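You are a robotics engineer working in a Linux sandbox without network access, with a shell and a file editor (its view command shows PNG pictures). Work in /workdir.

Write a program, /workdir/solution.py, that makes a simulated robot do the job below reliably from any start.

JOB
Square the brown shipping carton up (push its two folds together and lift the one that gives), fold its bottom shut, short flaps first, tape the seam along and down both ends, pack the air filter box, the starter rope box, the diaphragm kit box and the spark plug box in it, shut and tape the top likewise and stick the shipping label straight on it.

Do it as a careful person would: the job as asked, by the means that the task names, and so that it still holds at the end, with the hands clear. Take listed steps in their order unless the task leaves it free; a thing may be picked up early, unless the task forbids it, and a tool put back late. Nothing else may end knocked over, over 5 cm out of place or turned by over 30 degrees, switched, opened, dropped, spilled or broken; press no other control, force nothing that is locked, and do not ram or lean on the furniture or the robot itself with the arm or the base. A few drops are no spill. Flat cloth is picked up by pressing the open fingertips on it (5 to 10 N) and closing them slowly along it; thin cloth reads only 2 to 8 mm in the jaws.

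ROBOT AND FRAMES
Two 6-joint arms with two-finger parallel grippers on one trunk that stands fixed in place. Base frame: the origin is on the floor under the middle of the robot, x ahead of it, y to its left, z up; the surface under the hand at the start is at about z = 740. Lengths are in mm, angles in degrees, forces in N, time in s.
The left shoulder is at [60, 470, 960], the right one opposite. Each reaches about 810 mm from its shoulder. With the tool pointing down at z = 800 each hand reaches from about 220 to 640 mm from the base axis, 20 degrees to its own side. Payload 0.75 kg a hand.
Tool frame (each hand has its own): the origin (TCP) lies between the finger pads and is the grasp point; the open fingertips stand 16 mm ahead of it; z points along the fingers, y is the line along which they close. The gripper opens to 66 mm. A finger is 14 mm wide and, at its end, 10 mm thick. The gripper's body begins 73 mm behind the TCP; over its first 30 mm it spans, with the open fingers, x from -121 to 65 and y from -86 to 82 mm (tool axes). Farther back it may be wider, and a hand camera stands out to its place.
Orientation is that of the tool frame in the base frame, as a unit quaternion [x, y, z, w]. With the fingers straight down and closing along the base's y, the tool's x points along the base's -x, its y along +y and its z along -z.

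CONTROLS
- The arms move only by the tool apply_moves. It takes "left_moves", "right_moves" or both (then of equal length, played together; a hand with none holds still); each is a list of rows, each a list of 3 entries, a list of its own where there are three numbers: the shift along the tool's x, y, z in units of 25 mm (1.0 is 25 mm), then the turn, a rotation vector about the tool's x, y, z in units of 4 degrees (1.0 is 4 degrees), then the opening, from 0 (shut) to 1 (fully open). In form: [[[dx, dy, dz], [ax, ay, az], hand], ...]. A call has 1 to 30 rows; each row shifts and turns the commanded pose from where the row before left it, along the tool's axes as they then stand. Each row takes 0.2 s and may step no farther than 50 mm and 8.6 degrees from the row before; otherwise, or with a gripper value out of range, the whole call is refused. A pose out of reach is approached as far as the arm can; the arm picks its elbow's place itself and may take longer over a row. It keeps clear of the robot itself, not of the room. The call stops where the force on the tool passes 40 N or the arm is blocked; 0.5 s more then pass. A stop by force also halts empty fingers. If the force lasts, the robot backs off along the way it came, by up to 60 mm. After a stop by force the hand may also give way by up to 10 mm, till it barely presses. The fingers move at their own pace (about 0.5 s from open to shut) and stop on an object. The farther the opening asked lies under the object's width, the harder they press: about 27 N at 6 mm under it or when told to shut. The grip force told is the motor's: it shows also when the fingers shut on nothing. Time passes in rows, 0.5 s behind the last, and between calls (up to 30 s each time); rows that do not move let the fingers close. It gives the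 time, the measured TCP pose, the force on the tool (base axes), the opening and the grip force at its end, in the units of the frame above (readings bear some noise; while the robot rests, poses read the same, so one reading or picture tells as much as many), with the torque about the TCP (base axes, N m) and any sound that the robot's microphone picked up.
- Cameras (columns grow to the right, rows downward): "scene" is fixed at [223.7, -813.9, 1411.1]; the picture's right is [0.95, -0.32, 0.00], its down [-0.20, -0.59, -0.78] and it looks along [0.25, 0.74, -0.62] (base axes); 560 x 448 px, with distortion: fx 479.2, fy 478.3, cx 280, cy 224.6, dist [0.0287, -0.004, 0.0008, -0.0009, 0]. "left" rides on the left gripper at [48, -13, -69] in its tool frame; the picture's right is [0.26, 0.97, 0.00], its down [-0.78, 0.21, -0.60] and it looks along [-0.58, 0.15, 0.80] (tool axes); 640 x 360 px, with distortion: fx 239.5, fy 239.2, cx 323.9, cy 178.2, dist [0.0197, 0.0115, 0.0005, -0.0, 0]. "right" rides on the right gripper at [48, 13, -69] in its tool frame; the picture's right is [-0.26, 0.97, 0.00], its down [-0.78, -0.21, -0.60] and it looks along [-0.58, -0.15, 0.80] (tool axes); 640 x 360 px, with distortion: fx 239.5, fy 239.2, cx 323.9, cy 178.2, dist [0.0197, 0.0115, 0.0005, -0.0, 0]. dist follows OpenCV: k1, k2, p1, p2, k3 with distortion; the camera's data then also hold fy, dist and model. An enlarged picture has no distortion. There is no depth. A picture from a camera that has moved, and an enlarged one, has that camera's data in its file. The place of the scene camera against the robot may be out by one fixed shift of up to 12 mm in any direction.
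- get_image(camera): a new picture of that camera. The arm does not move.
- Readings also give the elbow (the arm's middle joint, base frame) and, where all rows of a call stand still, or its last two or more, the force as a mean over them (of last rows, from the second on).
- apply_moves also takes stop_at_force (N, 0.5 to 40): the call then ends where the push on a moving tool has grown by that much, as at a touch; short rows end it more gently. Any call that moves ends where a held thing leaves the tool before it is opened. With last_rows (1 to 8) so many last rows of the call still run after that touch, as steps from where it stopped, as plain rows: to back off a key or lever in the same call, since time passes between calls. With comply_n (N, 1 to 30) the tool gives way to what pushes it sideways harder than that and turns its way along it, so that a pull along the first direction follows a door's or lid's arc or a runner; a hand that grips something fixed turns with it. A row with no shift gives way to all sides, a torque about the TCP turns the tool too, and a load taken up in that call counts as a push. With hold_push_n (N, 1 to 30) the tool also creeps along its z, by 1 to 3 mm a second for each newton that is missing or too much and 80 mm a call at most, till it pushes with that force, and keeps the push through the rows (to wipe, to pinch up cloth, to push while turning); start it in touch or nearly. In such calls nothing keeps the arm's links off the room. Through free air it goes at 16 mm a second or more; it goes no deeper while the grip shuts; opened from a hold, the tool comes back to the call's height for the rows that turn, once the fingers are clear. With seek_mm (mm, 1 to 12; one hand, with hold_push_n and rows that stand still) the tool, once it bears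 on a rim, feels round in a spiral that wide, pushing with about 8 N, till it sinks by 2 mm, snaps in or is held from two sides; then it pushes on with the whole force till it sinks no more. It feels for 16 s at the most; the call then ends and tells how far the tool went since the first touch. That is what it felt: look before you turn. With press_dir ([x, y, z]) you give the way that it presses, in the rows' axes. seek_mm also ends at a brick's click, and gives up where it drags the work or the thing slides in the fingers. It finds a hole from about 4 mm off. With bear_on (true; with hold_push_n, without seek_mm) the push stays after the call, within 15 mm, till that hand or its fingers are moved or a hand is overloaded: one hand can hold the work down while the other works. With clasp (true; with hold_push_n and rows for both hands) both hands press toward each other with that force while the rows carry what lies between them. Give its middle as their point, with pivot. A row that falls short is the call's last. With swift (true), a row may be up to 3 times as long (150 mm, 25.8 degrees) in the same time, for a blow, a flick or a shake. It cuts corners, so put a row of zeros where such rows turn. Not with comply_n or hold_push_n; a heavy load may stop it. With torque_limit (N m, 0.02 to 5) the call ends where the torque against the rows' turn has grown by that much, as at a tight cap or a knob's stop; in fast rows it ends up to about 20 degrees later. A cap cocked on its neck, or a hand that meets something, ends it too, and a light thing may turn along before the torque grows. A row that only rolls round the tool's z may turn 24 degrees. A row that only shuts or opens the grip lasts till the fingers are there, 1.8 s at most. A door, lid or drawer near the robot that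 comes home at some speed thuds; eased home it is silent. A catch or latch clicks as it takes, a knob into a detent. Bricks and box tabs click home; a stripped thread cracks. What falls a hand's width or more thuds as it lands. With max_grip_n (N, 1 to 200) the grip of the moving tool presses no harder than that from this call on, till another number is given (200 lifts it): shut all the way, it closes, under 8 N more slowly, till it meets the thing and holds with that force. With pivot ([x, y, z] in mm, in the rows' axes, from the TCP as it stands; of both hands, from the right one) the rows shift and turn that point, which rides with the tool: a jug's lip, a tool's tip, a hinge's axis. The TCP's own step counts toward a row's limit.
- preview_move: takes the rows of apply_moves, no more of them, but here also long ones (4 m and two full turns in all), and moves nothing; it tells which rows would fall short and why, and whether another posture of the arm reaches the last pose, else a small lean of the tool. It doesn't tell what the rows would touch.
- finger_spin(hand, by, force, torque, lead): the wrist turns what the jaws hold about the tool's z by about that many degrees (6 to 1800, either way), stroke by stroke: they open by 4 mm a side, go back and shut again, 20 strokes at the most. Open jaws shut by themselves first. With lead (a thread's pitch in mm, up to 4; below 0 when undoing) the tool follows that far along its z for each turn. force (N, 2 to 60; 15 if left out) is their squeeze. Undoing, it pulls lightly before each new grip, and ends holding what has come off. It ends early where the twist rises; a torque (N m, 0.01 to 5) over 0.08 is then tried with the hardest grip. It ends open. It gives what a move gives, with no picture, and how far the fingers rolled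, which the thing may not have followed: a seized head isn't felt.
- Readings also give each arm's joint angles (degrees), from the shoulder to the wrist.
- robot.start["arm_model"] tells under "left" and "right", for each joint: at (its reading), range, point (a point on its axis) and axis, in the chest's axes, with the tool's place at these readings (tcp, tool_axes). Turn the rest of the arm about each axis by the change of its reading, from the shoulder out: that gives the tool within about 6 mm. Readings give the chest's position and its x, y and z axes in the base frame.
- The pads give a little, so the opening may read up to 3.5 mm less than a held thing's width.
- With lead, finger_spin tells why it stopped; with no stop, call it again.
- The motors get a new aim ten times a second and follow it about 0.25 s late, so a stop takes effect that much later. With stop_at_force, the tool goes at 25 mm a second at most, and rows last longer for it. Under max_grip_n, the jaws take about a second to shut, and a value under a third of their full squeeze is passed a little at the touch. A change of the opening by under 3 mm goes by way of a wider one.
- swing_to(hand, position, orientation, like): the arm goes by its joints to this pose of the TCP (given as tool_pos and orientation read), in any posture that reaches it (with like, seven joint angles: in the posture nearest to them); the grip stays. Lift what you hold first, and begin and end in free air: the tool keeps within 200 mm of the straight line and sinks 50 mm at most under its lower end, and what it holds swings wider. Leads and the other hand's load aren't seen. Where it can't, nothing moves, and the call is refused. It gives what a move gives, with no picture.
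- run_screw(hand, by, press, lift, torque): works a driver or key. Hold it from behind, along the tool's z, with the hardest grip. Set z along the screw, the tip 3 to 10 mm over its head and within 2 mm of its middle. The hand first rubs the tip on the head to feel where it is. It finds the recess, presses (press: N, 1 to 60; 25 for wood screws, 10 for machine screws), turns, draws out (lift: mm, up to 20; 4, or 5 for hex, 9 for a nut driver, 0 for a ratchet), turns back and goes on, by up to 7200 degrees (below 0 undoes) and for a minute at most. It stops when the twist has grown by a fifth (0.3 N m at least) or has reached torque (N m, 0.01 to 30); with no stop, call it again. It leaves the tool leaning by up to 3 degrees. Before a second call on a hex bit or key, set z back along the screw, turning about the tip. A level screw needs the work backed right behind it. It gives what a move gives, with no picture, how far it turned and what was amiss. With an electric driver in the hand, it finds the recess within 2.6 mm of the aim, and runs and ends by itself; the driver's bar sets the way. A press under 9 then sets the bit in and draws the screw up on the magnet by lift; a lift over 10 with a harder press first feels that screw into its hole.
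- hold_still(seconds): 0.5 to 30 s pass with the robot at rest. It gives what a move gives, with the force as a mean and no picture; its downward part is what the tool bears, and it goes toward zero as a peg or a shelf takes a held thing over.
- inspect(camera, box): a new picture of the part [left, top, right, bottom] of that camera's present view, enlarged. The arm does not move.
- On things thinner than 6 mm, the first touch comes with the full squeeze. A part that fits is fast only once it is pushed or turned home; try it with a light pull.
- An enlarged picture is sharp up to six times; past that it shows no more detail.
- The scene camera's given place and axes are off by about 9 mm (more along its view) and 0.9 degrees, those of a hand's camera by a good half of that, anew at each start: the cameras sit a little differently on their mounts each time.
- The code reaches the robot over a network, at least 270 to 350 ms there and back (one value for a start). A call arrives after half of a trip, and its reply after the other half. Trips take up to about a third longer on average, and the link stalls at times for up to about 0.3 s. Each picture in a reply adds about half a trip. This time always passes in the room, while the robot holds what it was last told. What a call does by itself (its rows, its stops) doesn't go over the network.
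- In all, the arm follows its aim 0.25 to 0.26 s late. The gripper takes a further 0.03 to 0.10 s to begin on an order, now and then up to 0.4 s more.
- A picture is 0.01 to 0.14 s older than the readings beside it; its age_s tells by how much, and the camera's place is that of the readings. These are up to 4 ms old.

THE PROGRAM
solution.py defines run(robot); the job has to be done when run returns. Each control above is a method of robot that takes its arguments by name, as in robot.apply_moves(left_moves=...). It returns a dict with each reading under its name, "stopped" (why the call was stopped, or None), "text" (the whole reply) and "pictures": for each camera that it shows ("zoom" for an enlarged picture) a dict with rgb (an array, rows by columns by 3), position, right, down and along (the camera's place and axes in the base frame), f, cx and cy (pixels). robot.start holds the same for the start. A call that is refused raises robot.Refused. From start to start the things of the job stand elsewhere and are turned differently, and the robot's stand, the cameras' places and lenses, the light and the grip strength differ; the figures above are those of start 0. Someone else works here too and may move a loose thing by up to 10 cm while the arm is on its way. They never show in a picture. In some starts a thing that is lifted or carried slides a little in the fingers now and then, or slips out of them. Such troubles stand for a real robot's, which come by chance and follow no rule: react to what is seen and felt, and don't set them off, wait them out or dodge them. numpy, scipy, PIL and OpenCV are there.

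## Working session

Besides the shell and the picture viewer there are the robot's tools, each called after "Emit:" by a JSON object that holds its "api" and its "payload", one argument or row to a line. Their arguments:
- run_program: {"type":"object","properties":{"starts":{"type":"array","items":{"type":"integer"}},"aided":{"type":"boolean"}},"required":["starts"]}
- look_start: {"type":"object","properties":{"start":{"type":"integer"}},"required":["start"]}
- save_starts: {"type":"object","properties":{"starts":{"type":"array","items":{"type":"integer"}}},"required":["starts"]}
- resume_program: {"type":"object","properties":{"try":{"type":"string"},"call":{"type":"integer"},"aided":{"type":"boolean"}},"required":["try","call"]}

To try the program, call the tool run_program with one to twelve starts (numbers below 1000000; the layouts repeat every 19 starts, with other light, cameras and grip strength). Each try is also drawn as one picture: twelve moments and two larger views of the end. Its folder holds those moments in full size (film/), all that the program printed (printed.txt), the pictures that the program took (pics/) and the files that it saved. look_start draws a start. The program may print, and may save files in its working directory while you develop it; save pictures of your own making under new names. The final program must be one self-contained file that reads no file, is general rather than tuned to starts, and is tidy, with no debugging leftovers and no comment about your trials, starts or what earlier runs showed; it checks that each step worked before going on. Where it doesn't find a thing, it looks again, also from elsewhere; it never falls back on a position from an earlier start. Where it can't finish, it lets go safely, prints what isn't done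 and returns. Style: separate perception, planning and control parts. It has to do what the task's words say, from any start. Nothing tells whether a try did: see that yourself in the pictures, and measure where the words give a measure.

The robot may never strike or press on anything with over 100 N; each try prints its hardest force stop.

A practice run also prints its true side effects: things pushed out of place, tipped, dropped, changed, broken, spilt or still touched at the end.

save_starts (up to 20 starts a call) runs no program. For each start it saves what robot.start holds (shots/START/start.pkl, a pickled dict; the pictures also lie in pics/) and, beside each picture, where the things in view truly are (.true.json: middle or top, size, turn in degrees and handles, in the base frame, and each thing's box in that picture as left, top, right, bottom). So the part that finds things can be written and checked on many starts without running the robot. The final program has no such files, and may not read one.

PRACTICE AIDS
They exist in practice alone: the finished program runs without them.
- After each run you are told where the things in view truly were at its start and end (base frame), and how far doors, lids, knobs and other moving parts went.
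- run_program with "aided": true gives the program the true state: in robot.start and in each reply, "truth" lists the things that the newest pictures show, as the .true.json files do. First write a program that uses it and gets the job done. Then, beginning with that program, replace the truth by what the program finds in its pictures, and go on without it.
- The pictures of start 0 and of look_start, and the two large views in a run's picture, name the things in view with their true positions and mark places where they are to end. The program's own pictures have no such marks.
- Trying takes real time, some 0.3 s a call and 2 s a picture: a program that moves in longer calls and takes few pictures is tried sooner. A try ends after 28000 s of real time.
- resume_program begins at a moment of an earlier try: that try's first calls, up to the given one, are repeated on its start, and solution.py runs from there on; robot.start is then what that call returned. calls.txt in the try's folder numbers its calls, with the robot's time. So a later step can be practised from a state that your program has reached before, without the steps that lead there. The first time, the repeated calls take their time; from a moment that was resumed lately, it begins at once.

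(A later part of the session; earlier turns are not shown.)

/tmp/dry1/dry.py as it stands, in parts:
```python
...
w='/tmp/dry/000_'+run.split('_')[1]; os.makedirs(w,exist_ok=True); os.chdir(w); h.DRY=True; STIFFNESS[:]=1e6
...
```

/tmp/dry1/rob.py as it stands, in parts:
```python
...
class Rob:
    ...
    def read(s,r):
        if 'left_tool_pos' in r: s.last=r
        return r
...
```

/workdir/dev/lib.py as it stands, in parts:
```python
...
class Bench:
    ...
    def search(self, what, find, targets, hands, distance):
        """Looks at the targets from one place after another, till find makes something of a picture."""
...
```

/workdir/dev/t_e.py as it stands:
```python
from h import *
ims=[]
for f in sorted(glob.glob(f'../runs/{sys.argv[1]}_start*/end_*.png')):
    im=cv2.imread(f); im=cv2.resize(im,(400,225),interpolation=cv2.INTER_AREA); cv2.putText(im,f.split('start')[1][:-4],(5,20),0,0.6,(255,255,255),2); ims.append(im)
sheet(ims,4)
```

```bash
cd /workdir; sed -n 1,142p src/e_plan.py; sed -n 346,520p src/e_plan.py
```

```text
# ======================================================================================
# Planning: free space and routes
# ======================================================================================

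def tip_at(point, axes):
    """The tool pose whose fingertips' middle is at that point."""
    return Pose(point, axes).advanced(-TIP)


def leaning(way, lean, x):
    """Tool axes that point down and lean by so much toward that level way."""
    return axes_from(way * sind(lean) - UP * cosd(lean), x=x)


def gripper_points(opening):
    """Points on the gripper's outside, in tool axes, the fingertips' eight first."""
    fingers = np.stack([finger_points(opening, side) for side in (1, -1)], 1).reshape(-1, 3)
    rail = [(x, y, z) for x in (-23, 23) for y in (-84, -42, 0, 42, 84) for z in (-73, -98)]
    cameras = ([(68, y, z) for y in (-30, 0, 30) for z in (-66, -95)] +
               [(x, y, z) for x in (-70, -121) for y in (-22, 22) for z in (-100, -145)])
    return np.concatenate([fingers, rail, cameras])


def arm_balls(hand, q, opening, load=()):
    """Balls that stand for the arm, its gripper and the points (in tool axes) of what it holds."""
    elbow, wrist, tool = arm_points(hand, q)
    points = tool @ np.concatenate([gripper_points(opening), np.reshape(load, (-1, 3))])
    links = np.concatenate([np.linspace(tool @ vec(0, 0, -115), wrist, 4), np.linspace(wrist, elbow, 9)[1:],
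                            np.linspace(elbow, shoulder(hand), 8)[1:]])
    return np.concatenate([points, links]), np.r_[np.zeros(len(points)), np.full(len(links), 40.0)]


def trunk_room(arm, q):
    """How far the hand is from where the robot, going by its readings, stops it near its plate and its arms' stands."""
    points, radii = (part[:-13] for part in arm_balls(arm.hand, q - arm.calibration.joint_zero, FULL_OPENING))
    x, y, z = points.T
    over = np.array([(x - 177, z - 828), (np.hypot(x - 60, np.abs(y) - 470) - 101, z - 906)])
    return (np.linalg.norm(np.maximum(over, 0), axis=1) + np.minimum(over.max(1), 0) - 0.85 * radii).min() - 12


class Space:
    """What the arms must keep clear of: the table, blocks (each a pose and half sizes) and each other."""

    def __init__(self, blocks, arms=()):
        self.middles = np.array([pose.pos for pose, _ in blocks]).reshape(-1, 1, 3)
        self.axes = np.array([pose.rot for pose, _ in blocks]).reshape(-1, 3, 3)
        self.halves = np.array([half for _, half in blocks]).reshape(-1, 1, 3)
        self.arms = {arm.hand: arm_balls(arm.hand, arm.aim, arm.opening, arm.load) for arm in arms}

    def distances(self, points):
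        """Each point's distance from each block."""
        over = np.abs((points - self.middles) @ self.axes) - self.halves
        return np.linalg.norm(np.maximum(over, 0), axis=2) + np.minimum(over.max(2), 0)

    def off(self, points):
        """Each point's distance from the nearest block."""
        return self.distances(points).min(0, initial=500.0)

    def lets_pass(self, before, after, margin):
        """Whether points that have moved keep the margin from each block, or at least what they had of it."""
        return (self.distances(after).min(1) > np.minimum(self.distances(before).min(1) - 2, margin)).all()

    def clearance(self, arm, q, opening=None, table=True):
        """The arm's least distance from anything."""
        points, radii = arm_balls(arm.hand, q, arm.opening if opening is None else opening, arm.load)
        least = (np.minimum(self.off(points), points[:, 2] - TABLE if table else np.inf) - radii).min()
        for hand, (others, other_radii) in self.arms.items():
            if hand != arm.hand:
                least = min(least, (cdist(points, others) - radii[:, None] - other_radii).min() - 25)
        return min(least, trunk_room(arm, q))


def lifted(arm, q, by):
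    """The posture with the tool straight over its place, by so much or as far as it goes."""
    for _ in range(int(by // 30)):
        higher = arm.solve(arm.pose_at(q).shifted(30 * UP), q)
        if higher is None or np.abs(higher - q).max() > 20:
            break
        q = higher
    return q


# What is kept clear of before the table has been seen: all that is low, and all that is far.
UNSEEN = [(Pose((600, 0, TABLE)), vec(400, 900, 85)), (Pose((880, 0, TABLE)), vec(190, 900, 270))]


def rest_posture(hand):
    return inverse(hand, Pose((340, 480 * SIDE[hand], 1040), POINTING_DOWN))


def route(arm, goal, space, margin=30.0, opening=None):
    """A joint track to the goal posture that keeps the margin, or the most of it that its ends allow."""
    def clearance(q):
        return space.clearance(arm, q, opening)

    def track_via(*stations):
        stations = [arm.aim, *stations, goal]
        return [q for a, b in zip(stations, stations[1:]) if np.abs(a - b).max() > 0.01 for q in joint_line(arm.hand, a, b)]

    def candidates():
        rest = rest_posture(arm.hand)
        yield ()
        for first, last in ((60, 60), (0, 120), (120, 0), (120, 120), (210, 210)):
            yield lifted(arm, arm.aim, first), lifted(arm, goal, last)
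        for first, last in ((60, 60), (150, 150)):
            yield lifted(arm, arm.aim, first), rest, lifted(arm, goal, last)
        for first, last in ((60, 60), (150, 150), (240, 150)):
            ends = lifted(arm, arm.aim, first), lifted(arm, goal, last)
            yield ends[0], *(np.r_[rest[:3], end[3:]] for end in ends), ends[1]
        dice = np.random.default_rng(0)
        for spread in np.linspace(8, 45, 70):
            ends = lifted(arm, arm.aim, dice.choice((0, 60, 150))), lifted(arm, goal, dice.choice((0, 60, 150)))
            middle = np.mean(ends, axis=0) + spread * (dice.normal(size=6) * (0.6, 0.6, 0.6, 1, 1, 1) - (0, 0.7, 0, 0, 0, 0))
            if joint_room(middle) > 6 and middle[2] > 60 and arm_points(arm.hand, middle)[1][0] > 170:
                yield ends[0], middle, ends[1]

    ends = [(arm.pose_at(q), clearance(q)) for q in (arm.aim, goal)]

    def shortfall(q, before):
        if q[SHOULDER] < before[SHOULDER] and arm.strain(before) > 0.975:
            return margin
        tool = arm.pose_at(q)
        return min(margin, *(room - 3 + 0.2 * np.dot(tool.gap(end), (1, 2)) for end, room in ends)) - clearance(q)

    best, least = None, 0.6 * margin
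    for stations in candidates():
        track, worst = track_via(*stations) or [goal], 0.0
        for before, q in zip([arm.aim] + track, track):
            worst = max(worst, shortfall(q, before))
            if worst >= least:
                break
        if worst < least:
            best, least = track, worst
        if least <= 0:
            break
    return best


# ======================================================================================
# Planning: where to look from
# Planning: flaps and tape. Poses are in the standing carton's axes: x right, y away, z up.
# ======================================================================================

LID, END = HALF_OUTSIDE[2], HALF_OUTSIDE[0]
HOLDING = leaning(X, 16, -Y)
STRADDLE = 36.0


def on_flap(out, angle, radius, off=CARD / 2, along=0.0):
    """A point so far from the hinge of the flap on that side, and so far outside the middle of its card."""
    wall, hinge, sideways = (HALF_LENGTH, SHORT_HINGE, Y) if out[0] else (HALF_WIDTH, LONG_HINGE, X)
    return (out * (wall + CARD / 2 - radius * sind(angle) + off * cosd(angle)) +
            UP * (hinge + radius * cosd(angle) + off * sind(angle)) + along * sideways)


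def folding_left(angle):
    """The open left hand pushes the left short flap with one finger; the other passes over it."""
    point = on_flap(-X, angle, np.interp(angle, (0, 60, 90), (60, 62, 66)), along=34)
    return tip_at(point + 34 * HOLDING[:, 1] * np.sign(HOLDING[0, 1]), HOLDING)


def holding_short(depth):
    """The open left hand has a finger on each short flap."""
    return tip_at(vec(7, 34, SHORT_HINGE - depth), HOLDING)


def folding_right(angle):
    point = on_flap(X, angle, np.interp(angle, (0, 45, 100), (62, 56, 42)), 4, along=-5)
    return tip_at(point, leaning(rot_z(np.interp(angle, (0, 60), (-35, 0))) @ -X, 46, -X))


def folding_near(angle):
    """The open right hand pushes the near long flap with its upper finger; the lower ends on the wall."""
    axes = leaning(Y, 40, X)
    point = on_flap(-Y, angle, np.interp(angle, (0, 30, 60, 90), (66, 60, 50, 48)), np.interp(angle, (0, 50), (5.5, 2)), along=15)
    return tip_at(point - 33 * axes[:, 1] * np.sign(axes[2, 1]), axes)


def folding_far(angle):
    """The left hand pushes the far long flap with one finger; the other ends on the near flap."""
    point = on_flap(Y, angle, np.interp(angle, (0, 45, 90), (64, 62, 74.75 - STRADDLE / 2)), np.interp(angle, (0, 90), (2, 4)), along=-25)
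    return tip_at(point - Y * (STRADDLE / 2 + np.interp(angle, (0, 90), (0, 2))), leaning(X, 46, X))


def holding_aside():
    """The shut left hand presses on the far flap, clear of the tape gun's way."""
    way = rot_z(-40) @ X
    return tip_at(vec(-58, 54, LID + 3), leaning(way, 60, way))


def spreading(hand, angle):
    """The shut hand pushes a long flap outward: the left one the far flap, the right one the near."""
    s = SIDE[hand]
    return tip_at(on_flap(s * Y, angle, 58, -np.interp(angle, (-60, 0), (5, 7))), leaning(s * X, 45, -s * X))


def gun_grip(lean, x, turn=0.0):
    """A grip across the handle, in the gun's axes: from the hub's side, or turned by 180 from the other."""
    return Pose((x, HANDLE[1], 0), rot_x(turn)) @ Pose(-10 * UP, rot_y(lean) @ POINTING_DOWN)


GUN_GRIP = gun_grip(12, -62)
TAPE_LEG, FIRST_TILT = 48.0, -25.0
ROLLER_SIDE, ROLLER_LID = END + ROLLER_RADIUS, LID + ROLLER_RADIUS
SEALING_SPOT, SEALING_DRIFTS = (420, -28, -62), (Pose(), Pose((2, 5, 0), rot_z(-1)))
TAPING_START, TAPING_END = vec(30, 20, 110, -165, 55, 20), vec(70, 60, 60, -100, 90, -100)


def gun_at(x, z, tilt, skew=0.0):
    """The gun with its roller's axis at (x, 0, z), travelling to the left; at tilt 0 it points straight down."""
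    return Pose((x, 0, z), rot_z(skew) @ axes_from(-Y, x=X * sind(tilt) - UP * cosd(tilt))) @ Pose(-ROLLER)


def plan_taping(arm, at):
    """The least skew with which the arm gets the gun up the right wall, and the most tilt with
    which it gets it down the left one; or None."""
    def reaches(places, tilt, skew, like):
        track = [arm.solve(at @ gun_at(x, z, tilt, skew) @ GUN_GRIP, like, room=3) for x, z in places]
        return all(q is not None and np.abs(q - like).max() < 90 and trunk_room(arm, q) > 0 for q in track)

    low = LID - TAPE_LEG
    up = ((ROLLER_SIDE + 30, low + 25), (ROLLER_SIDE + 18, low), (ROLLER_SIDE - 5, low), (ROLLER_SIDE - 5, ROLLER_LID + 8))
    down = ((-ROLLER_SIDE - 5, low + 8), (-ROLLER_SIDE + 4, low + 8), (-ROLLER_SIDE - 5, LID))
    skew = next((skew for skew in range(0, -13, -1) if reaches(up, FIRST_TILT, skew, TAPING_START)), None)
    tilt = next((tilt for tilt in range(52, 43, -2) if reaches(down, tilt, 0, TAPING_END)), None)
    return None if None in (skew, tilt) else (skew, tilt)


def can_seal(arms, at):
    """Whether both arms reach for shutting and taping the carton that stands so."""
    holds = [arms["left"].solve(at @ pose, UPRIGHT_WRIST) for pose in (holding_short(18), folding_far(90), holding_aside())]
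    return all(q is not None and q[ELBOW] > 29 for q in holds) and plan_taping(arms["right"], at) is not None


def plan_sealing(arms, roll, flaps, space):
    """The place and turn at which to shut and tape the carton: with room round it, and well within both arms' reach."""
    clasp = clasp_pose("right", Carton(Pose()), (0, 12), 90, 45).shifted(30 * X) @ gripper_points(CLASP_OPENING)
    tools = np.concatenate([clasp, gun_at(ROLLER_SIDE + 18, LID - TAPE_LEG, FIRST_TILT) @ gun_points()])
    best, most = None, 0.0
    for x, y, yaw in sorted(itertools.product(range(388, 437, 8), range(-44, 5, 8), (-58, -60, -62, -64)),
                            key=lambda spot: np.abs(np.subtract(spot, SEALING_SPOT) * (1, 1, 3)).sum()):
        carton = Carton.resting(x, y, yaw, roll, flaps)
        room = min(space.off(carton.rim()).min(), space.off(carton.standing @ tools).min() + 8, 28)
        if room > most:
            strays = [Pose(carton.pose.pos + size * np.r_[way[:2], 0], rot_z(yaw + 0.45 * size * way[2]))
                      for size in (3, 6, 9) for way in corners(np.ones(3))]
            room *= np.mean([can_seal(arms, at) for at in strays])
        if room > most:
            best, most = (x, y, yaw), room
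    return best


def gun_exit(q):
    """Postures that bring the gun back from the left wall.

    There the shoulder is too weak to lift it, so the elbow lifts it and the wrist folds it in first.
    """
    raised = vec(q[0], q[1], 30, q[3], q[4], q[5])
    level = vec(q[0], q[1], 30, q[3], q[4] + 15, -140)
    folded = vec(q[0] - 5, q[1], 36, -113, 122, -140)
    return [raised, level, folded, folded + vec(-10, -25, 20, 0, 0, 0), vec(35, 15, 95, -110, 70, -110)]


def gun_points():
    """Points on the tape gun's outside."""
    turns = np.linspace(0, 360, 10, endpoint=False)
    rings = [middle + (radius * cosd(a), radius * sind(a), z) for middle, radius in ((ROLL, ROLL_RADIUS), (ROLLER, ROLLER_RADIUS))
             for a in turns for z in (-29, 29)]
    return np.concatenate([rings, HANDLE + corners(HANDLE_HALF)])


def first_posture(arm, path, space, opening):
    """A posture from which the arm follows the path with ease and touches nothing, or None."""
    for start in postures(arm.hand, path[0]):
        track = arm.trace(line(path[0], *path, step=40), start, room=4)
        if track and track_room(track) > 10 and min(q[ELBOW] for q in track) > 36 and min(space.clearance(arm, q, opening) for q in track) > 0:
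            return track[0]
    return None


def plan_gun_grip(arm, gun, space):
    """A grip on the fallen gun with the posture to begin in, or None. Only one that lies on its hub is taken from the other side."""
    for lean, x in ((12, -62), (-8, -62), (30, -62), (-28, -72), (-42, -85)):
        grip = gun_grip(lean, x, 180 if gun.rot[2, 2] < -0.7 else 0)
        posture = first_posture(arm, [(gun @ grip).advanced(-70), gun @ grip, (gun @ grip).shifted(110 * UP)], space, FULL_OPENING)
        if posture is not None:
            return grip, posture
    return None


def plan_standing(arm, hold, home, space):
    """Where near its home the gun that is held from behind can be stood on its edge, with room to tip it over; or None."""
    for shift, yaw in itertools.product(((40, 0, 0), (0, 0, 0), (40, 60, 0), (40, -60, 0)), (90, 60, 120, 30, 150, 0, 180)):
        gun = on_table(*(home.pos + shift)[:2], yaw) @ GUN_RESTS[2]
        tool, fallen = gun @ hold.inv(), gun @ gun_points() - 130 * gun.rot[:, 2]
        posture = first_posture(arm, [tool.shifted(90 * UP), tool, tool.advanced(-70)], space, 50)
        if posture is not None and space.off(np.concatenate([gun @ gun_points(), fallen])).min() > 25:
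            return gun, posture
    return None


def plan_tipping(arm, gun, space):
    """The poses with which the shut hand tips the standing gun over so that its hub is up, and the posture to begin in; or None."""
    way, top, ahead = -gun.rot[:, 2], gun @ ROLL + 40 * UP, unit(gun.rot[:, 0] * (1, 1, 0))
    for lean, turn, roll in itertools.product((25, 45), range(0, 360, 45), (1, -1)):
        start = tip_at(top - 52 * way, leaning(rot_z(turn) @ ahead, lean, roll * rot_z(turn) @ ahead))
        path = [start.shifted(70 * UP), start, start.shifted(23 * way), start.shifted(85 * way + 16 * UP), start.shifted(60 * way + 90 * UP)]
        posture = first_posture(arm, [pose.shifted(-8 * way) for pose in path[:2]], space, 0)
        if posture is not None and first_posture(arm, path, Space([]), 0) is not None:
            return path, posture
    return None


# ======================================================================================
# Planning: the boxes
```

```bash
cd /workdir; grep -n "roller\|tape_seam\|FAIL" runs/068_start19/notes.txt | head -20 | cut -c1-200; echo; grep -n "roller\|tape_seam\|FAIL" runs/068_start22/notes.txt | head -20| cut -c1-200; echo; sed -n '/def tape_seam/,/def check_tape/p' dev/src_bak_4/f_job.py; grep -n "GUN_BLOCKS\|^ROLLER\|^HANDLE\|^GUN_\|BLADE" src/c_things.py
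```

```text
10:[59 t147 c21] FAIL in put_box_down stopped in row 1 (left hand): the held thing left the tool; the commanded pose is now the measured one
34:[168 t343 c31] FAIL in press_folds stopped in row 3 (left hand): the force on the tool passed its limit at 40 N (the readings are from after the stop); the commanded pose is now the measured one
35:[168 t343 c31] FAIL in lift_fold stopped in row 3 (left hand): the force on the tool passed its limit at 40 N (the readings are from after the stop); the commanded pose is now the measured one
39:[186 t378 c33] FAIL in press_folds stopped in row 3 (left hand): the force on the tool passed its limit at 40 N (the readings are from after the stop); the commanded pose is now the measured one
40:[186 t378 c33] FAIL in lift_fold stopped in row 3 (left hand): the force on the tool passed its limit at 40 N (the readings are from after the stop); the commanded pose is now the measured one
70:[301 t658 c55]   roller true[-75.   0.  63.] t22 s1 bel[-73.   0.  65.] t23 w21.7 293:rip 294:rip 296:rip 297:rip, rip 300:rip, rip, rip
71:[303 t665 c55]   roller true[-127.   -5.   54.] t49 s3 bel[-127.    2.   55.] t50 w21.7 302:rip, rip
72:[305 t667 c55]   roller true[-130.   -8.   48.] t51 s4 bel[-128.    0.   50.] t52 w21.7 
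73:[307 t669 c55]   roller true[-131.   -6.   46.] t51 s3 bel[-130.    2.   48.] t52 w21.7 
74:[309 t670 c55]   roller true[-129.   -7.   32.] t52 s4 bel[-128.    0.   35.] t53 w21.7 
75:[311 t672 c55]   roller true[-129.   -8.   24.] t51 s3 bel[-128.   -2.   27.] t53 w21.7 
76:[313 t673 c55]   roller true[-129.  -10.   11.] t51 s3 bel[-128.   -4.   14.] t53 w21.7 
77:[315 t675 c55]   roller true[-129.  -12.    0.] t51 s4 bel[-127.   -8.    5.] t53 w22.1 314:rip
78:[317 t676 c55]   roller true[-130.  -12.   -6.] t50 s4 bel[-125.  -10.    3.] t53 w22.0 
79:[319 t679 c56]   roller true[-129.  -12.  -10.] t49 s4 bel[-123.   -5.   -3.] t51 w22.2 
80:[321 t681 c56]   roller true[-129.   -7.    6.] t49 s4 bel[-123.    0.   13.] t52 w22.2 
84:[336 t719 c58] tape_seam  true K[420 -39 866] y-65 Z[0 0] c87 B[90 90 90 90] T[0 -0 2 -0] err [-3.  2.  1.] 2.0 
133:[572 t1223 c108]   roller true[-71.   5.  64.] t23 s1 bel[-71.   4.  67.] t23 w21.9 564:rip 565:snap, rip, snap, rip, rip 567:rip 568:rip, rip 571:rip, rip, rip
134:[574 t1230 c108]   roller true[-126.   -1.   49.] t50 s1 bel[-129.   -0.   51.] t50 w21.9 573:rip, rip
135:[576 t1232 c108]   roller true[-128.    0.   38.] t51 s2 bel[-130.    0.   43.] t52 w21.9 

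10:[64 t161 c27] FAIL in put_box_down stopped in row 1 (left hand): the held thing left the tool; the commanded pose is now the measured one
61:[264 t600 c78]   roller true[-72.   2.  63.] t22 s0 bel[-74.  -1.  65.] t23 w21.9 256:rip 257:rip 259:rip 260:rip, rip 263:rip, rip, rip
62:[266 t607 c78]   roller true[-126.   -8.   53.] t49 s3 bel[-131.   -3.   53.] t50 w21.9 265:rip, rip
63:[268 t609 c78]   roller true[-129.   -8.   40.] t50 s2 bel[-133.   -3.   41.] t51 w21.9 
64:[270 t611 c78]   roller true[-129.  -11.   21.] t50 s3 bel[-132.   -9.   23.] t52 w21.9 
65:[272 t612 c78]   roller true[-129.  -12.   12.] t50 s4 bel[-130.  -11.   15.] t52 w22.3 271:rip
66:[274 t614 c78]   roller true[-130.  -14.   -1.] t49 s4 bel[-127.  -13.    6.] t53 w22.5 273:rip
67:[276 t615 c78]   roller true[-129.  -14.  -10.] t49 s3 bel[-125.  -13.    1.] t53 w22.7 
68:[278 t618 c78]   roller true[-129.  -12.  -16.] t46 s5 bel[-122.   -9.   -6.] t51 w22.7 
69:[280 t620 c78]   roller true[-129.   -6.   -4.] t47 s4 bel[-122.   -3.    7.] t52 w22.7 
73:[297 t659 c80] tape_seam  true K[416 -41 866] y-65 Z[0 0] c87 B[90 90 90 90] T[0 -0 2 -0] err [4. 8. 1.] 2.9 
143:[619 t1303 c156]   roller true[-65.   9.  64.] t25 s1 bel[-67.   4.  60.] t25 w21.8 611:rip 612:rip 614:rip 615:rip, rip 618:rip, rip, rip
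144:[621 t1309 c156]   roller true[-127.    5.   46.] t47 s2 bel[-127.    2.   42.] t47 w21.8 620:rip, rip
145:[623 t1311 c156]   roller true[-129.    5.   34.] t48 s2 bel[-127.    1.   32.] t49 w21.8 
146:[625 t1312 c156]   roller true[-126.   -2.    6.] t49 s2 bel[-125.   -8.    4.] t50 w21.8 
147:[627 t1314 c156]   roller true[-126.   -4.   -7.] t48 s2 bel[-122.  -10.   -7.] t50 w22.1 
148:[631 t1320 c156] FAIL in tape_seam stopped in row 5 (right hand): the arm was blocked; the commanded pose is now the measured one
150:[639 t1335 c157] FAIL in put_gun_down the right hand has no free way to [ 396. -470.  849.]
151:[639 t1335 c157] FAIL in recover the right hand has no free way to [ 396. -470.  849.]
156:[645 t1352 c163] FAIL in put_gun_down the right hand has no free way to [ 388. -469.  851.]

    def tape_seam(self):
        """Rolls one strip up the right wall, along the seam and down the left wall, and cuts it."""
        rig, arm, at = self.rig, self.rig.right, self.carton.standing
        plan = plan_taping(arm, at, self.gun_in_hand)
        if plan is None:
            raise Failure("the tape gun cannot reach round the carton")
        first, (skew, last) = FIRST_TILT, plan

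        def key(x, z, tilt, skew=0.0, push=np.zeros(3)):
            return at @ gun_at(x, z, tilt, skew) @ self.gun_in_hand.inv(), at.rot @ push

        def roller():
            return at.inv() @ arm.touch

        side, lid = ROLLER_SIDE, ROLLER_LID
        low, press = LID - TAPE_LEG, -WALL_FORCE * X
        self.go("right", key(side + 30, low + 25, first, skew)[0], like=TAPING_START)
        rig.move(right=[key(side + 18, low, first, skew)])
        rig.settle("right")
        rig.move(right=[key(side, low, first, skew), key(side, low, first, skew, press)], step=5)
        wall = roller()[0]
        rig.move(right=[key(wall, low, first, skew, press), key(wall, LID - 5, first, skew, press)], step=6)

        press = -SEAM_FORCE * UP
        rig.move(right=[key(side, LID, first, skew, -1.5 * X), key(side - 4, lid + 6, first + 5, skew), key(END - 15, lid + 3, -8, skew / 2)], step=6)
        rig.move(right=[key(END - 17, lid - 3, -8, skew / 2), key(END - 22, lid - 3, -8, skew / 2, press)], step=6)
        top = roller()[2]
        rig.move(right=[key(END - 24, top, -8, skew / 2, press), key(30, top, 0, 0, press)], step=8)
        if roller()[0] > 80:
            raise Failure("the tape gun is stuck on the carton")
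        rig.move(left=[at @ folding_far(90).shifted(15 * UP), at @ holding_aside().shifted(20 * UP)], openings={"left": 0})
        rig.move(left=[(at @ holding_aside(), -4 * UP), (at @ holding_aside(), -HOLD_FORCE * UP)], step=6)
        rig.move(right=[key(-END + 35, top, 22, 0, press)], step=8)
        top = roller()[2]
        rig.move(right=[key(-END, top, 32, 0, press), key(-side + 2, top - 2, last - 8, 0, press / 3), key(-side, top - 16, last - 2)], step=6, turn=4)

        press = WALL_FORCE * X
        rig.move(right=[key(-side + 6, top - 18, last), key(-side + 8, top - 18, last, 0, press)], step=6)
        wall, low = roller()[0] - 4, top - ROLLER_RADIUS - TAPE_LEG
        rig.move(right=[key(wall, top - 20, last, 0, press), key(wall, low, last, 0, press)], step=6, partly=True)
        rig.move(right=[arm.goal, arm.goal.shifted(at.rot @ (-10 * X))], step=4, partly=True)
        rig.move(left=[at @ holding_aside().shifted(by) for by in (vec(0, 0, 0), vec(0, 8, 10), vec(-15, 45, 45))], step=12)
        self.rest("left")
        way = [arm.aim] + gun_exit(arm.aim)
        rig.play({"right": [q for a, b in zip(way, way[1:]) for q in joint_line("right", a, b, step=25)]})

    def check_tape(self):
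```

```bash
cd /workdir; ls runs/068_start19/pics | tail -30; sed -n 1,200p dev/h.py | grep -n "def " ; grep -n "ROLLER\|HANDLE\|GUN_\|ROLL" src/c_things.py | head -30
```

```text
594_right.json
594_right.png
597_right.json
597_right.png
602_scene.json
602_scene.png
603_right.json
603_right.png
605_right.json
605_right.png
617_scene.json
617_scene.png
619_scene.json
619_scene.png
621_scene.json
621_scene.png
623_scene.json
623_scene.png
625_scene.json
625_scene.png
637_right.json
637_right.png
639_left.json
639_left.png
648_right.json
648_right.png
650_left.json
650_left.png
656_right.json
656_right.png
9:    def __init__(s,robot,n=0):
11:    def _t(s,r):
14:    def __getattr__(s,k):
16:        def g(**kw):
33:def checkpoint(rig,name,**state):
37:def begin(robot,name='*'):
51:def keep(name,view,rig=None):
55:def load(f):
57:def show(rig,tag='',hs=HANDS):
60:def angles(rig):
69:def zoom(rig,hand,v,p,half=53):
71:def gun_truth(rig):
73:def true_carton(rig,look=True):
88:def tell(c):
90:def heard(rig):
92:def cal14():
97:def dots(im,v,pts,col=(255,255,0),s=1):
100:def edges_of(pose,half,n=12):
102:def sheet(ims,cols,size=None):
146:    handle = [(x * (HANDLE_HALF[0] - inset), y * width, z * height) for x, y, z in corners(np.ones(3))
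149:    return HANDLE + handle, ROLL + hub
155:    spine = HANDLE + np.linspace(-1, 1, 12)[:, None] * (55, 0, 0)
156:    for _, place in patches(view, "red", GUN_LEVEL + 27, 66, None if near is None else near @ ROLL):
157:        poses = [on_table(*place[:2], yaw, GUN_LEVEL) @ Pose(-ROLL) for yaw in range(-180, 180, 4)]
160:        fits.append(Fit([(view, red)], lambda values: [on_table(*values, GUN_LEVEL) @ part for part in reds],
163:    return fit and on_table(*fit.values, GUN_LEVEL)
169:    roll = ROLL + [(ROLL_RADIUS * cosd(a), ROLL_RADIUS * sind(a), z) for a in range(0, 360, 30) for z in (-24, 24)]
186:        anchors = [rest @ HANDLE, rest @ hub.mean(0)]
196:    rest, place = max(map(likeliest, GUN_RESTS), key=lambda pair: overlap(*pair))
```

```bash
cd /workdir; python3 - <<'E'
import re
for k,a,b in ((19,301,330),(19,570,584),(23,335,353),(23,506,522),(22,617,631)):
    print('==',k)
    for l in open(f'runs/068_start{k}/log.txt'):
        m=re.match(r'#(\d+) apply_moves',l)
        if m and a<=int(m.group(1))<=b:
            r=re.search(r'rows=(\S+) .*R(\[.*?\]) F(\[.*?\]) w(\S+) stop=(.{0,40}).*q\[(.*?)\]',l)
            print(m.group(1),r.group(1),r.group(2),r.group(3),r.group(4),r.group(5)[:38] if not r.group(5).startswith('None') else '', r.group(6).split(', ')[6:])
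E
```

```text
== 19
302 [27] [306.5, 200.2, 1077.2] [-0.7, -5.9, -3.6] 21.7  ['81', '48', '54', '-111', '47', '-119']
304 [3] [300.7, 204.1, 1067.7] [-0.5, -2.5, -2.6] 21.7  ['81', '49', '54', '-112', '47', '-119']
306 [2] [301.9, 208.0, 1064.7] [-2.0, -10.6, -3.7] 21.7  ['81', '51', '51', '-111', '47', '-121']
308 [2] [301.4, 206.8, 1050.4] [3.0, 20.0, -8.4] 21.7  ['81', '51', '54', '-112', '47', '-119']
310 [1] [300.6, 205.8, 1042.1] [2.4, 23.7, -9.7] 21.7  ['81', '51', '55', '-113', '47', '-117']
312 [1] [298.8, 204.4, 1029.5] [3.0, 29.4, -12.6] 21.7  ['81', '51', '57', '-114', '47', '-115']
314 [1] [297.0, 202.8, 1019.8] [3.7, 32.9, -14.5] 22.1  ['81', '50', '59', '-114', '47', '-114']
316 [1] [296.7, 201.2, 1016.2] [4.1, 34.3, -14.6] 22.0  ['81', '50', '59', '-115', '48', '-114']
318 [6] [299.5, 195.6, 1014.6] [-0.9, 9.2, -4.1] 22.2  ['81', '50', '62', '-119', '50', '-109']
320 [4] [303.5, 198.9, 1029.5] [-1.8, -9.0, -3.0] 22.2  ['81', '51', '58', '-117', '49', '-112']
322 [8] [304.6, 199.1, 1029.5] [-2.2, -7.4, -3.3] 22.2  ['81', '51', '58', '-117', '49', '-112']
323 [15] [305.0, 199.2, 1029.2] [-2.2, -7.1, -3.2] 22.2  ['81', '51', '58', '-117', '49', '-112']
324 [30] [337.2, -67.4, 1185.8] [3.3, 14.1, -2.8] 22.0  ['74', '49', '39', '-112', '120', '-142']
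325 [20] [574.1, -326.9, 1167.8] [6.9, 3.4, -5.1] 22.0  ['35', '14', '96', '-110', '68', '-113']
327 [30] [432.3, -567.1, 914.1] [4.9, -1.0, -4.9] 22.0  ['-12', '12', '104', '-6', '66', '-20']
328 [4] [422.9, -565.7, 850.8] [0.7, -0.2, -2.2] 22.0  ['-15', '17', '110', '1', '56', '-14']
329 [1] [422.4, -565.3, 846.7] [0.5, -0.5, -1.9] 22.0  ['-15', '17', '110', '0', '55', '-14']
== 19
570 [5] [462.7, -92.5, 1060.3] [0.3, -2.2, 5.1] 21.9  ['53', '18', '114', '-145', '59', '-28']
571 [24] [387.1, 81.1, 1056.8] [-2.3, -5.6, 6.8] 21.9  ['71', '35', '84', '-127', '57', '-70']
573 [27] [322.2, 210.4, 998.3] [-1.8, -11.1, -2.0] 21.9  ['80', '59', '47', '-114', '50', '-114']
575 [3] [320.8, 215.4, 985.5] [-1.3, -11.2, -2.0] 21.9  ['80', '62', '44', '-113', '51', '-117']
577 [2] [314.6, 212.9, 955.5] [3.2, 27.9, -14.3] 21.9  ['81', '62', '49', '-115', '51', '-113']
579 [1] [313.6, 211.2, 951.2] [3.4, 31.3, -16.1] 22.0  ['81', '62', '50', '-116', '51', '-112']
581 [1] [312.4, 207.5, 938.5] [0.7, 0.7, -3.1] 21.9 stopped in row 1 (right hand): the for ['81', '62', '52', '-116', '51', '-109']
582 [1] [312.4, 207.5, 938.0] [-0.1, 0.6, -4.6] 21.9  ['81', '62', '52', '-116', '51', '-109']
583 [5] [311.1, 207.1, 936.5] [0.0, 2.1, -1.9] 22.3 stopped in row 5 (right hand): the arm ['81', '62', '52', '-117', '52', '-108']
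584 [1] [311.1, 207.0, 936.0] [0.4, 1.0, -2.3] 22.3  ['81', '62', '52', '-117', '52', '-108']
== 23
335 [5] [469.9, -95.8, 1148.6] [-1.5, -3.0, 3.6] 21.8  ['52', '10', '108', '-144', '50', '-31']
336 [24] [392.0, 71.3, 1141.8] [-0.6, -6.7, 4.9] 21.8  ['70', '28', '81', '-123', '51', '-76']
338 [27] [318.6, 199.4, 1084.0] [-2.9, -10.7, -3.0] 21.8  ['80', '51', '49', '-109', '49', '-117']
340 [3] [317.2, 204.3, 1069.1] [-3.2, -9.0, -3.2] 21.8  ['80', '53', '47', '-110', '49', '-118']
342 [2] [313.4, 203.4, 1044.8] [2.2, 25.3, -9.4] 22.0  ['81', '53', '51', '-111', '49', '-116']
344 [1] [312.7, 202.2, 1034.8] [3.2, 29.1, -12.1] 22.7  ['81', '53', '53', '-112', '49', '-115']
346 [6] [314.2, 196.2, 1028.9] [-0.5, 7.0, -2.5] 22.7  ['80', '52', '55', '-116', '51', '-109']
348 [4] [319.9, 200.5, 1035.5] [-2.3, -10.4, -3.3] 22.7  ['80', '54', '52', '-114', '51', '-113']
350 [8] [320.0, 200.7, 1035.5] [-2.2, -8.5, -3.2] 22.7  ['80', '54', '52', '-114', '51', '-113']
351 [15] [320.1, 200.9, 1035.3] [-1.1, -7.1, -2.5] 22.7  ['80', '54', '51', '-114', '51', '-113']
352 [30] [339.4, -76.4, 1164.8] [4.8, 13.8, -4.0] 22.7  ['73', '50', '41', '-112', '124', '-138']
353 [21] [570.3, -340.8, 1167.2] [5.8, 4.3, -5.3] 22.7  ['34', '15', '96', '-110', '72', '-109']
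== 23
506 [5] [466.8, -95.4, 1141.3] [-1.2, -2.7, 3.6] 21.7  ['53', '11', '109', '-142', '51', '-32']
507 [24] [389.6, 72.9, 1136.2] [-1.5, -6.5, 3.3] 21.7  ['71', '28', '81', '-121', '53', '-76']
509 [27] [327.6, 199.4, 1080.6] [-2.1, -10.1, -3.0] 21.7  ['80', '52', '46', '-108', '49', '-120']
511 [3] [323.9, 205.3, 1067.5] [-1.8, -10.1, -3.1] 21.7  ['80', '54', '44', '-108', '50', '-121']
513 [2] [321.3, 203.7, 1045.1] [2.9, 25.5, -10.2] 21.7  ['80', '54', '48', '-110', '50', '-118']
515 [1] [320.1, 202.8, 1035.4] [4.1, 30.9, -12.9] 22.0  ['80', '54', '50', '-111', '50', '-116']
517 [1] [319.1, 201.5, 1025.7] [4.8, 33.3, -14.2] 22.1  ['80', '54', '52', '-112', '50', '-115']
519 [1] [318.7, 198.5, 1012.5] [-1.0, -4.9, -2.3] 22.6 stopped in row 1 (right hand): the for ['80', '54', '54', '-112', '50', '-113']
520 [1] [318.7, 198.5, 1012.3] [-1.2, -4.8, -3.3] 22.6  ['80', '54', '54', '-112', '50', '-113']
521 [5] [319.3, 198.7, 1016.9] [0.8, 0.3, -2.5] 22.6 stopped in row 5 (right hand): the arm ['80', '54', '53', '-112', '50', '-113']
522 [1] [319.3, 198.7, 1016.4] [0.2, 0.2, -3.1] 22.6  ['80', '54', '53', '-112', '50', '-113']
== 22
617 [5] [479.3, -100.7, 1066.2] [0.3, -3.1, 7.4] 21.8  ['52', '21', '112', '-146', '63', '-24']
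618 [24] [409.5, 72.0, 1057.7] [-0.6, -6.1, 7.5] 21.8  ['69', '37', '82', '-128', '60', '-67']
620 [25] [355.4, 192.1, 1002.2] [-2.0, -10.9, -1.7] 21.8  ['78', '60', '47', '-115', '54', '-106']
622 [3] [353.2, 196.7, 987.6] [-2.2, -10.0, -1.4] 21.8  ['78', '63', '44', '-115', '54', '-108']
624 [2] [347.0, 194.0, 959.3] [3.9, 26.8, -15.1] 21.8  ['78', '63', '48', '-117', '54', '-104']
626 [1] [345.5, 191.9, 947.8] [4.5, 29.6, -17.9] 22.1  ['78', '63', '50', '-118', '54', '-102']
628 [1] [345.6, 187.8, 935.1] [-1.2, -7.2, -1.7] 22.7 stopped in row 1 (right hand): the for ['78', '63', '52', '-118', '54', '-100']
629 [1] [345.6, 187.8, 934.8] [-1.8, -8.3, -2.2] 22.7  ['78', '63', '52', '-118', '54', '-100']
630 [5] [346.1, 187.2, 936.3] [0.1, -1.2, -3.0] 22.7 stopped in row 5 (right hand): the arm ['78', '63', '52', '-118', '55', '-100']
631 [1] [346.1, 187.1, 935.8] [-0.5, -1.5, -3.2] 22.7  ['78', '63', '52', '-118', '55', '-100']
```

```bash
cd /workdir; grep -n "ROLLER\|HANDLE\b\|GUN_\|ROLL\b" src/a_geometry.py | head -30; cd dev; python3 t_e.py 068
```

```text
346:GUN_LEVEL, GUN_WEIGHT = TABLE + 29, 4.5
347:GUN_MASS_CENTRE, ROLL, ROLL_RADIUS, ROLLER, ROLLER_RADIUS = vec(30, 0, 0), vec(35.5, 8.5, 0), 55.0, vec(141.5, -51, 0), 12.0
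348:HANDLE, HANDLE_HALF, HUB_RADIUS = vec(-88.5, -17, 0), vec(65, 11, 15), 37.0
349:GUN_BLOCKS = ([(Pose(HANDLE), HANDLE_HALF), (Pose((110, -38, 0)), vec(44, 25, 29))] +
350:              [(Pose(ROLL, rot_z(turn)), vec(52, 22, 29)) for turn in range(0, 180, 45)])
352:GUN_RESTS = [Pose(29 * UP), Pose(29 * UP, rot_x(180)),
```

View /workdir/v/a.png

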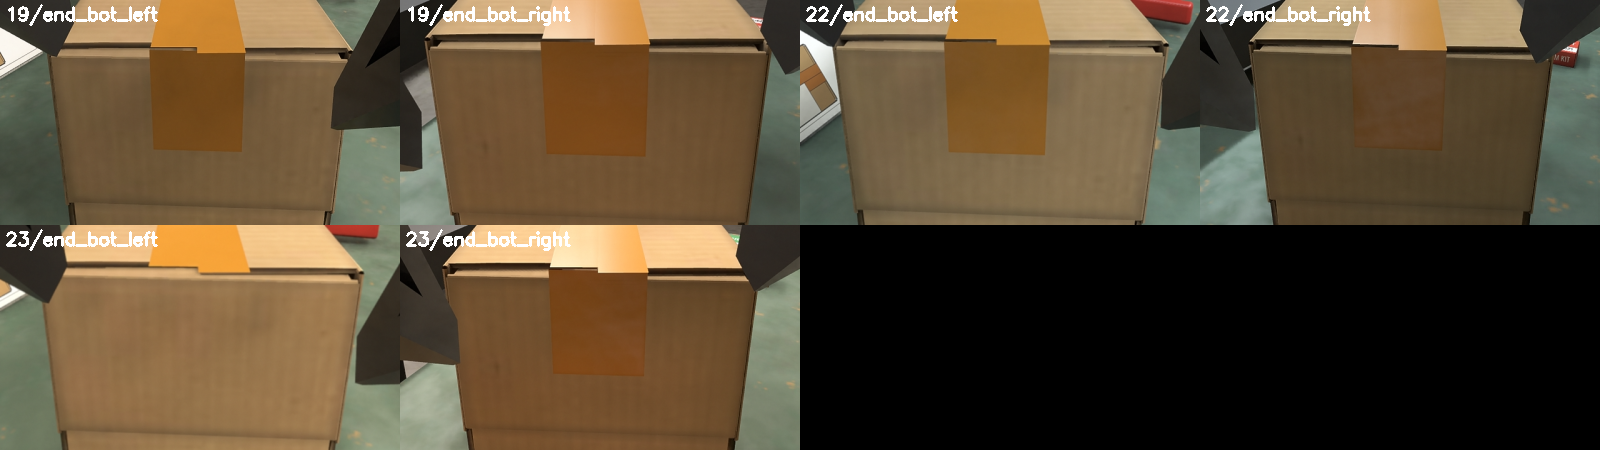

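```bash
cd /workdir; python3 - <<'E'
import re,glob
for d in sorted(glob.glob('runs/06[0-8]_start*')):
    try: L=open(d+'/log.txt').read().splitlines(); N=open(d+'/notes.txt').read()
    except: continue
    g=[];w=[]
    for l in L:
        m=re.search(r'R(\[.*?\]) F(\[.*?\]) w(\S+) stop=.*q\[(.*?)\] g(\S+),(\S+)',l)
        if m and 21<float(m.group(3))<28 and float(m.group(4).split(', ')[6])>74: g.append(float(m.group(6))); w.append(float(m.group(3)))
    if g: print(d,'g %.1f'%(sum(g)/len(g)),'w',min(w),max(w),'tapes',len(re.findall(r'\] tape_seam',N)),'missing',re.findall('missing on the (\w+)',N))
E
sed -n 320,360p src/a_geometry.py; cat dev/dry_all.py | head -60
```

```text
runs/068_start19 g 33.0 w 21.7 22.3 tapes 1 missing []
runs/068_start22 g 33.1 w 21.7 22.7 tapes 1 missing []
runs/068_start23 g 33.0 w 21.7 23.0 tapes 2 missing ['left', 'left']
    @property
    def standing(self):
        """Level axes in the middle of the carton that stands on one of its ends."""
        return Pose(self.pose.pos, rot_z(self.pose.yaw))

    def upper_flaps(self):
        """The flaps of the upper end, by where they are as seen from the robot."""
        end = self.upper_end
        far, near = ("front", "back") if end == TOP else ("back", "front")
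        return {"left": ("left", end), "right": ("right", end), "far": (far, end), "near": (near, end)}

    def set_upper(self, **angles):
        self.flaps.update({self.upper_flaps()[place]: angle for place, angle in angles.items()})

    def upper_angle(self, place):
        return self.flaps[self.upper_flaps()[place]]

    def sprung_back(self):
        """The carton once its folded upper flaps are let go; the long ones keep the short ones down."""
        carton, short = self.moved(self.pose), 88.0 if self.upper_angle("near") > 45 else 60.0
        carton.set_upper(**{place: min(self.upper_angle(place), most)
                            for place, most in (("left", short), ("right", short), ("near", 52.0), ("far", 52.0))})
        return carton


# The tape gun, in axes at its middle as it lies: x from the handle to the roller, y toward the roll.
GUN_LEVEL, GUN_WEIGHT = TABLE + 29, 4.5
GUN_MASS_CENTRE, ROLL, ROLL_RADIUS, ROLLER, ROLLER_RADIUS = vec(30, 0, 0), vec(35.5, 8.5, 0), 55.0, vec(141.5, -51, 0), 12.0
HANDLE, HANDLE_HALF, HUB_RADIUS = vec(-88.5, -17, 0), vec(65, 11, 15), 37.0
GUN_BLOCKS = ([(Pose(HANDLE), HANDLE_HALF), (Pose((110, -38, 0)), vec(44, 25, 29))] +
              [(Pose(ROLL, rot_z(turn)), vec(52, 22, 29)) for turn in range(0, 180, 45)])
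# The ways in which it can come to rest: roll up, roll down, and on its edge in three ways.
GUN_RESTS = [Pose(29 * UP), Pose(29 * UP, rot_x(180)),
             *(Pose(height * UP, rot_x(90) @ rot_z(turn)) for height, turn in ((87.5, -130), (46, 7), (50, 159)))]

# Half sizes of the boxes, and of the label, whose y points along it into its feeder.
BOXES = {"air filter box": vec(42, 28, 17), "starter rope box": vec(33, 27, 15),
         "diaphragm kit box": vec(36, 24, 11), "spark plug box": vec(44, 13, 13)}
BOX_COLOURS = dict(zip(BOXES, ("blue", "green", "red", "yellow")))
LABEL_LEVEL, LABEL_HALF = TABLE + 75, vec(38, 57, 0)
FEEDER, FEEDER_HALF = vec(0, 26, -37.5), vec(60, 59, 37.5)
"""kinematic dry run of the whole job on true layouts: python3 dry_all.py LAST k..."""
import sys,traceback
from h import *
from lay import things
import lib
src=open('dry.py').read(); exec(src[src.index('class Mock'):src.index('run,name=')])
STIFFNESS[:]=1e6
lib.gone_from=lambda *a:False; lib.box_in_carton=lambda *a:True
Rig.look=lambda s,h:True
class Dry(Job):
    def calibrate_arms(s):
        T=s.T; c=T.get('carton',dict(centre=[430,10],yaw=-90)); s.rest(*HANDS); flat=on_table(*c['centre'][:2],c['yaw'])
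        s.search('f',lambda v:1,[vec(400,-70,TABLE)],('right',),420)
        for h in ('right','left'):
            for q in calibration_postures(s.rig.arms[h],flat@(FLAT_MIDDLE,0,5)): s.go(h,q)
            s.rest(h)
        s.flat=flat
    def survey(s):
        T=s.T; o=[s.look_at('left',t,370,62) for t in [vec(330,450,TABLE),vec(480,320,TABLE),vec(600,80,TABLE)]]; s.rest('left')
        o+=[s.look_at('right',t,370,55) for t in [vec(620,-200,TABLE),s.flat.pos+(70,-400,0)]]; s.rest('right')
        if not all(o): s.o.append(str(o))
        t=T['shipping label']; s.label=on_table(*t['centre'][:2],t['yaw'],LABEL_LEVEL)
        t=T.get('red tape gun',dict(centre=[s.flat.pos[0]+44,s.flat.pos[1]-401],yaw=10)); s.gun=on_table(*t['centre'][:2],t['yaw'],GUN_LEVEL)
        s.boxes={n:(on_table(*T[n]['centre'][:2],T[n]['yaw'],TABLE+BOXES[n][2]),BOXES[n]) for n in BOXES}
        s.table=TableMap([]); P=s.table.PLACES; s.bare=(P[...,0]>min(290,s.flat.pos[0]-120))&(P[...,0]<s.flat.pos[0]+250)&(P[...,1]<s.label.pos[1]+740)
        fx=max(s.flat.pos[0]+265,max(b[0].pos[0] for b in s.boxes.values())+40); s.board=[(Pose((fx+b+100,s.label.pos[1]+335,TABLE)),vec(100,250,H)) for b,H in((0,60),(25,130),(60,280))]
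    def see_box(s,n,view=None):
        if not view: s.search(n,lambda v:1,[s.boxes[n][0].pos],('left',),260)
    def see_flat(s): s.search('flat',lambda v:1,[s.flat@(FLAT_MIDDLE,0,0)],('right','left'),380)
    def gun_has_slid(s): return False
    def see_carton(s,hands=HANDS,shear=2):
        o=[s.look_at(h,s.carton.pose.pos,370,50,0) for h in hands]
        if not all(o): s.o.append(f'noview{o}')
        if s.carton.roll!=-90: s.carton.corner=90.
    def see_gun(s): s.search('gun',lambda v:1,[s.gun.pos],('right',),270)
    def search(s,what,find,*a):
        super().search(what,lambda v:1,*a); return s.label
    def holds(s,*a): return True
    def press_folds(s,f,*st,**k): super().press_folds(f,*st,**k); return -.5*st[-1][0]
    def check_tape(s): s.see_carton()
    def check_label(s): s.see_carton(); s.search('l',0,[s.carton.pose.pos+LID*UP],HANDS,280)
    def drag_box(s,n):
        p=s.boxes[n][0].pos; super().drag_box(n); s.o.append(f'drag {n[:3]}{p[:2].astype(int)}{s.boxes[n][0].pos[:2].astype(int)}')
    def put_box_down(s,*a):
        n=s.box_in_hand[0]; super().put_box_down(*a); s.o.append(n[:3])
    def slide_flat(s,p): s.o.append(f'slide{(p.pos-s.flat.pos)[:2].astype(int)}'); super().slide_flat(p)
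    def carry(s,*a):
        r=super().carry(*a)
        if not r: s.o.append(f'nocarry{a}')
        return r
class Rb: pass
_play=Rig.play
def play(rig,tracks,*a,**k):
    names=[f.name for f in traceback.extract_stack() if hasattr(Job,f.name) and f.name not in('go','search','rest','look_at')]; who=(names or ['-'])[-1]
    if job.table and 'go' not in [f.name for f in traceback.extract_stack()]:
        B={'board':job.board,'gun':job.gun_blocks(),'feeder':[(job.label@Pose(FEEDER),FEEDER_HALF),(job.label,LABEL_HALF)],'box':list(job.boxes.values())}
        for n,b in B.items():
            if not b or (n,who) in(('gun','lift_gun'),('gun','put_gun_down'),('feeder','peel_label'),('box','take_box'),('box','put_box_down'),('box','drag_box')): continue
            sp=Space(b)
            for h,t in tracks.items():<stdin>:9: SyntaxWarning: invalid escape sequence '\w'
```

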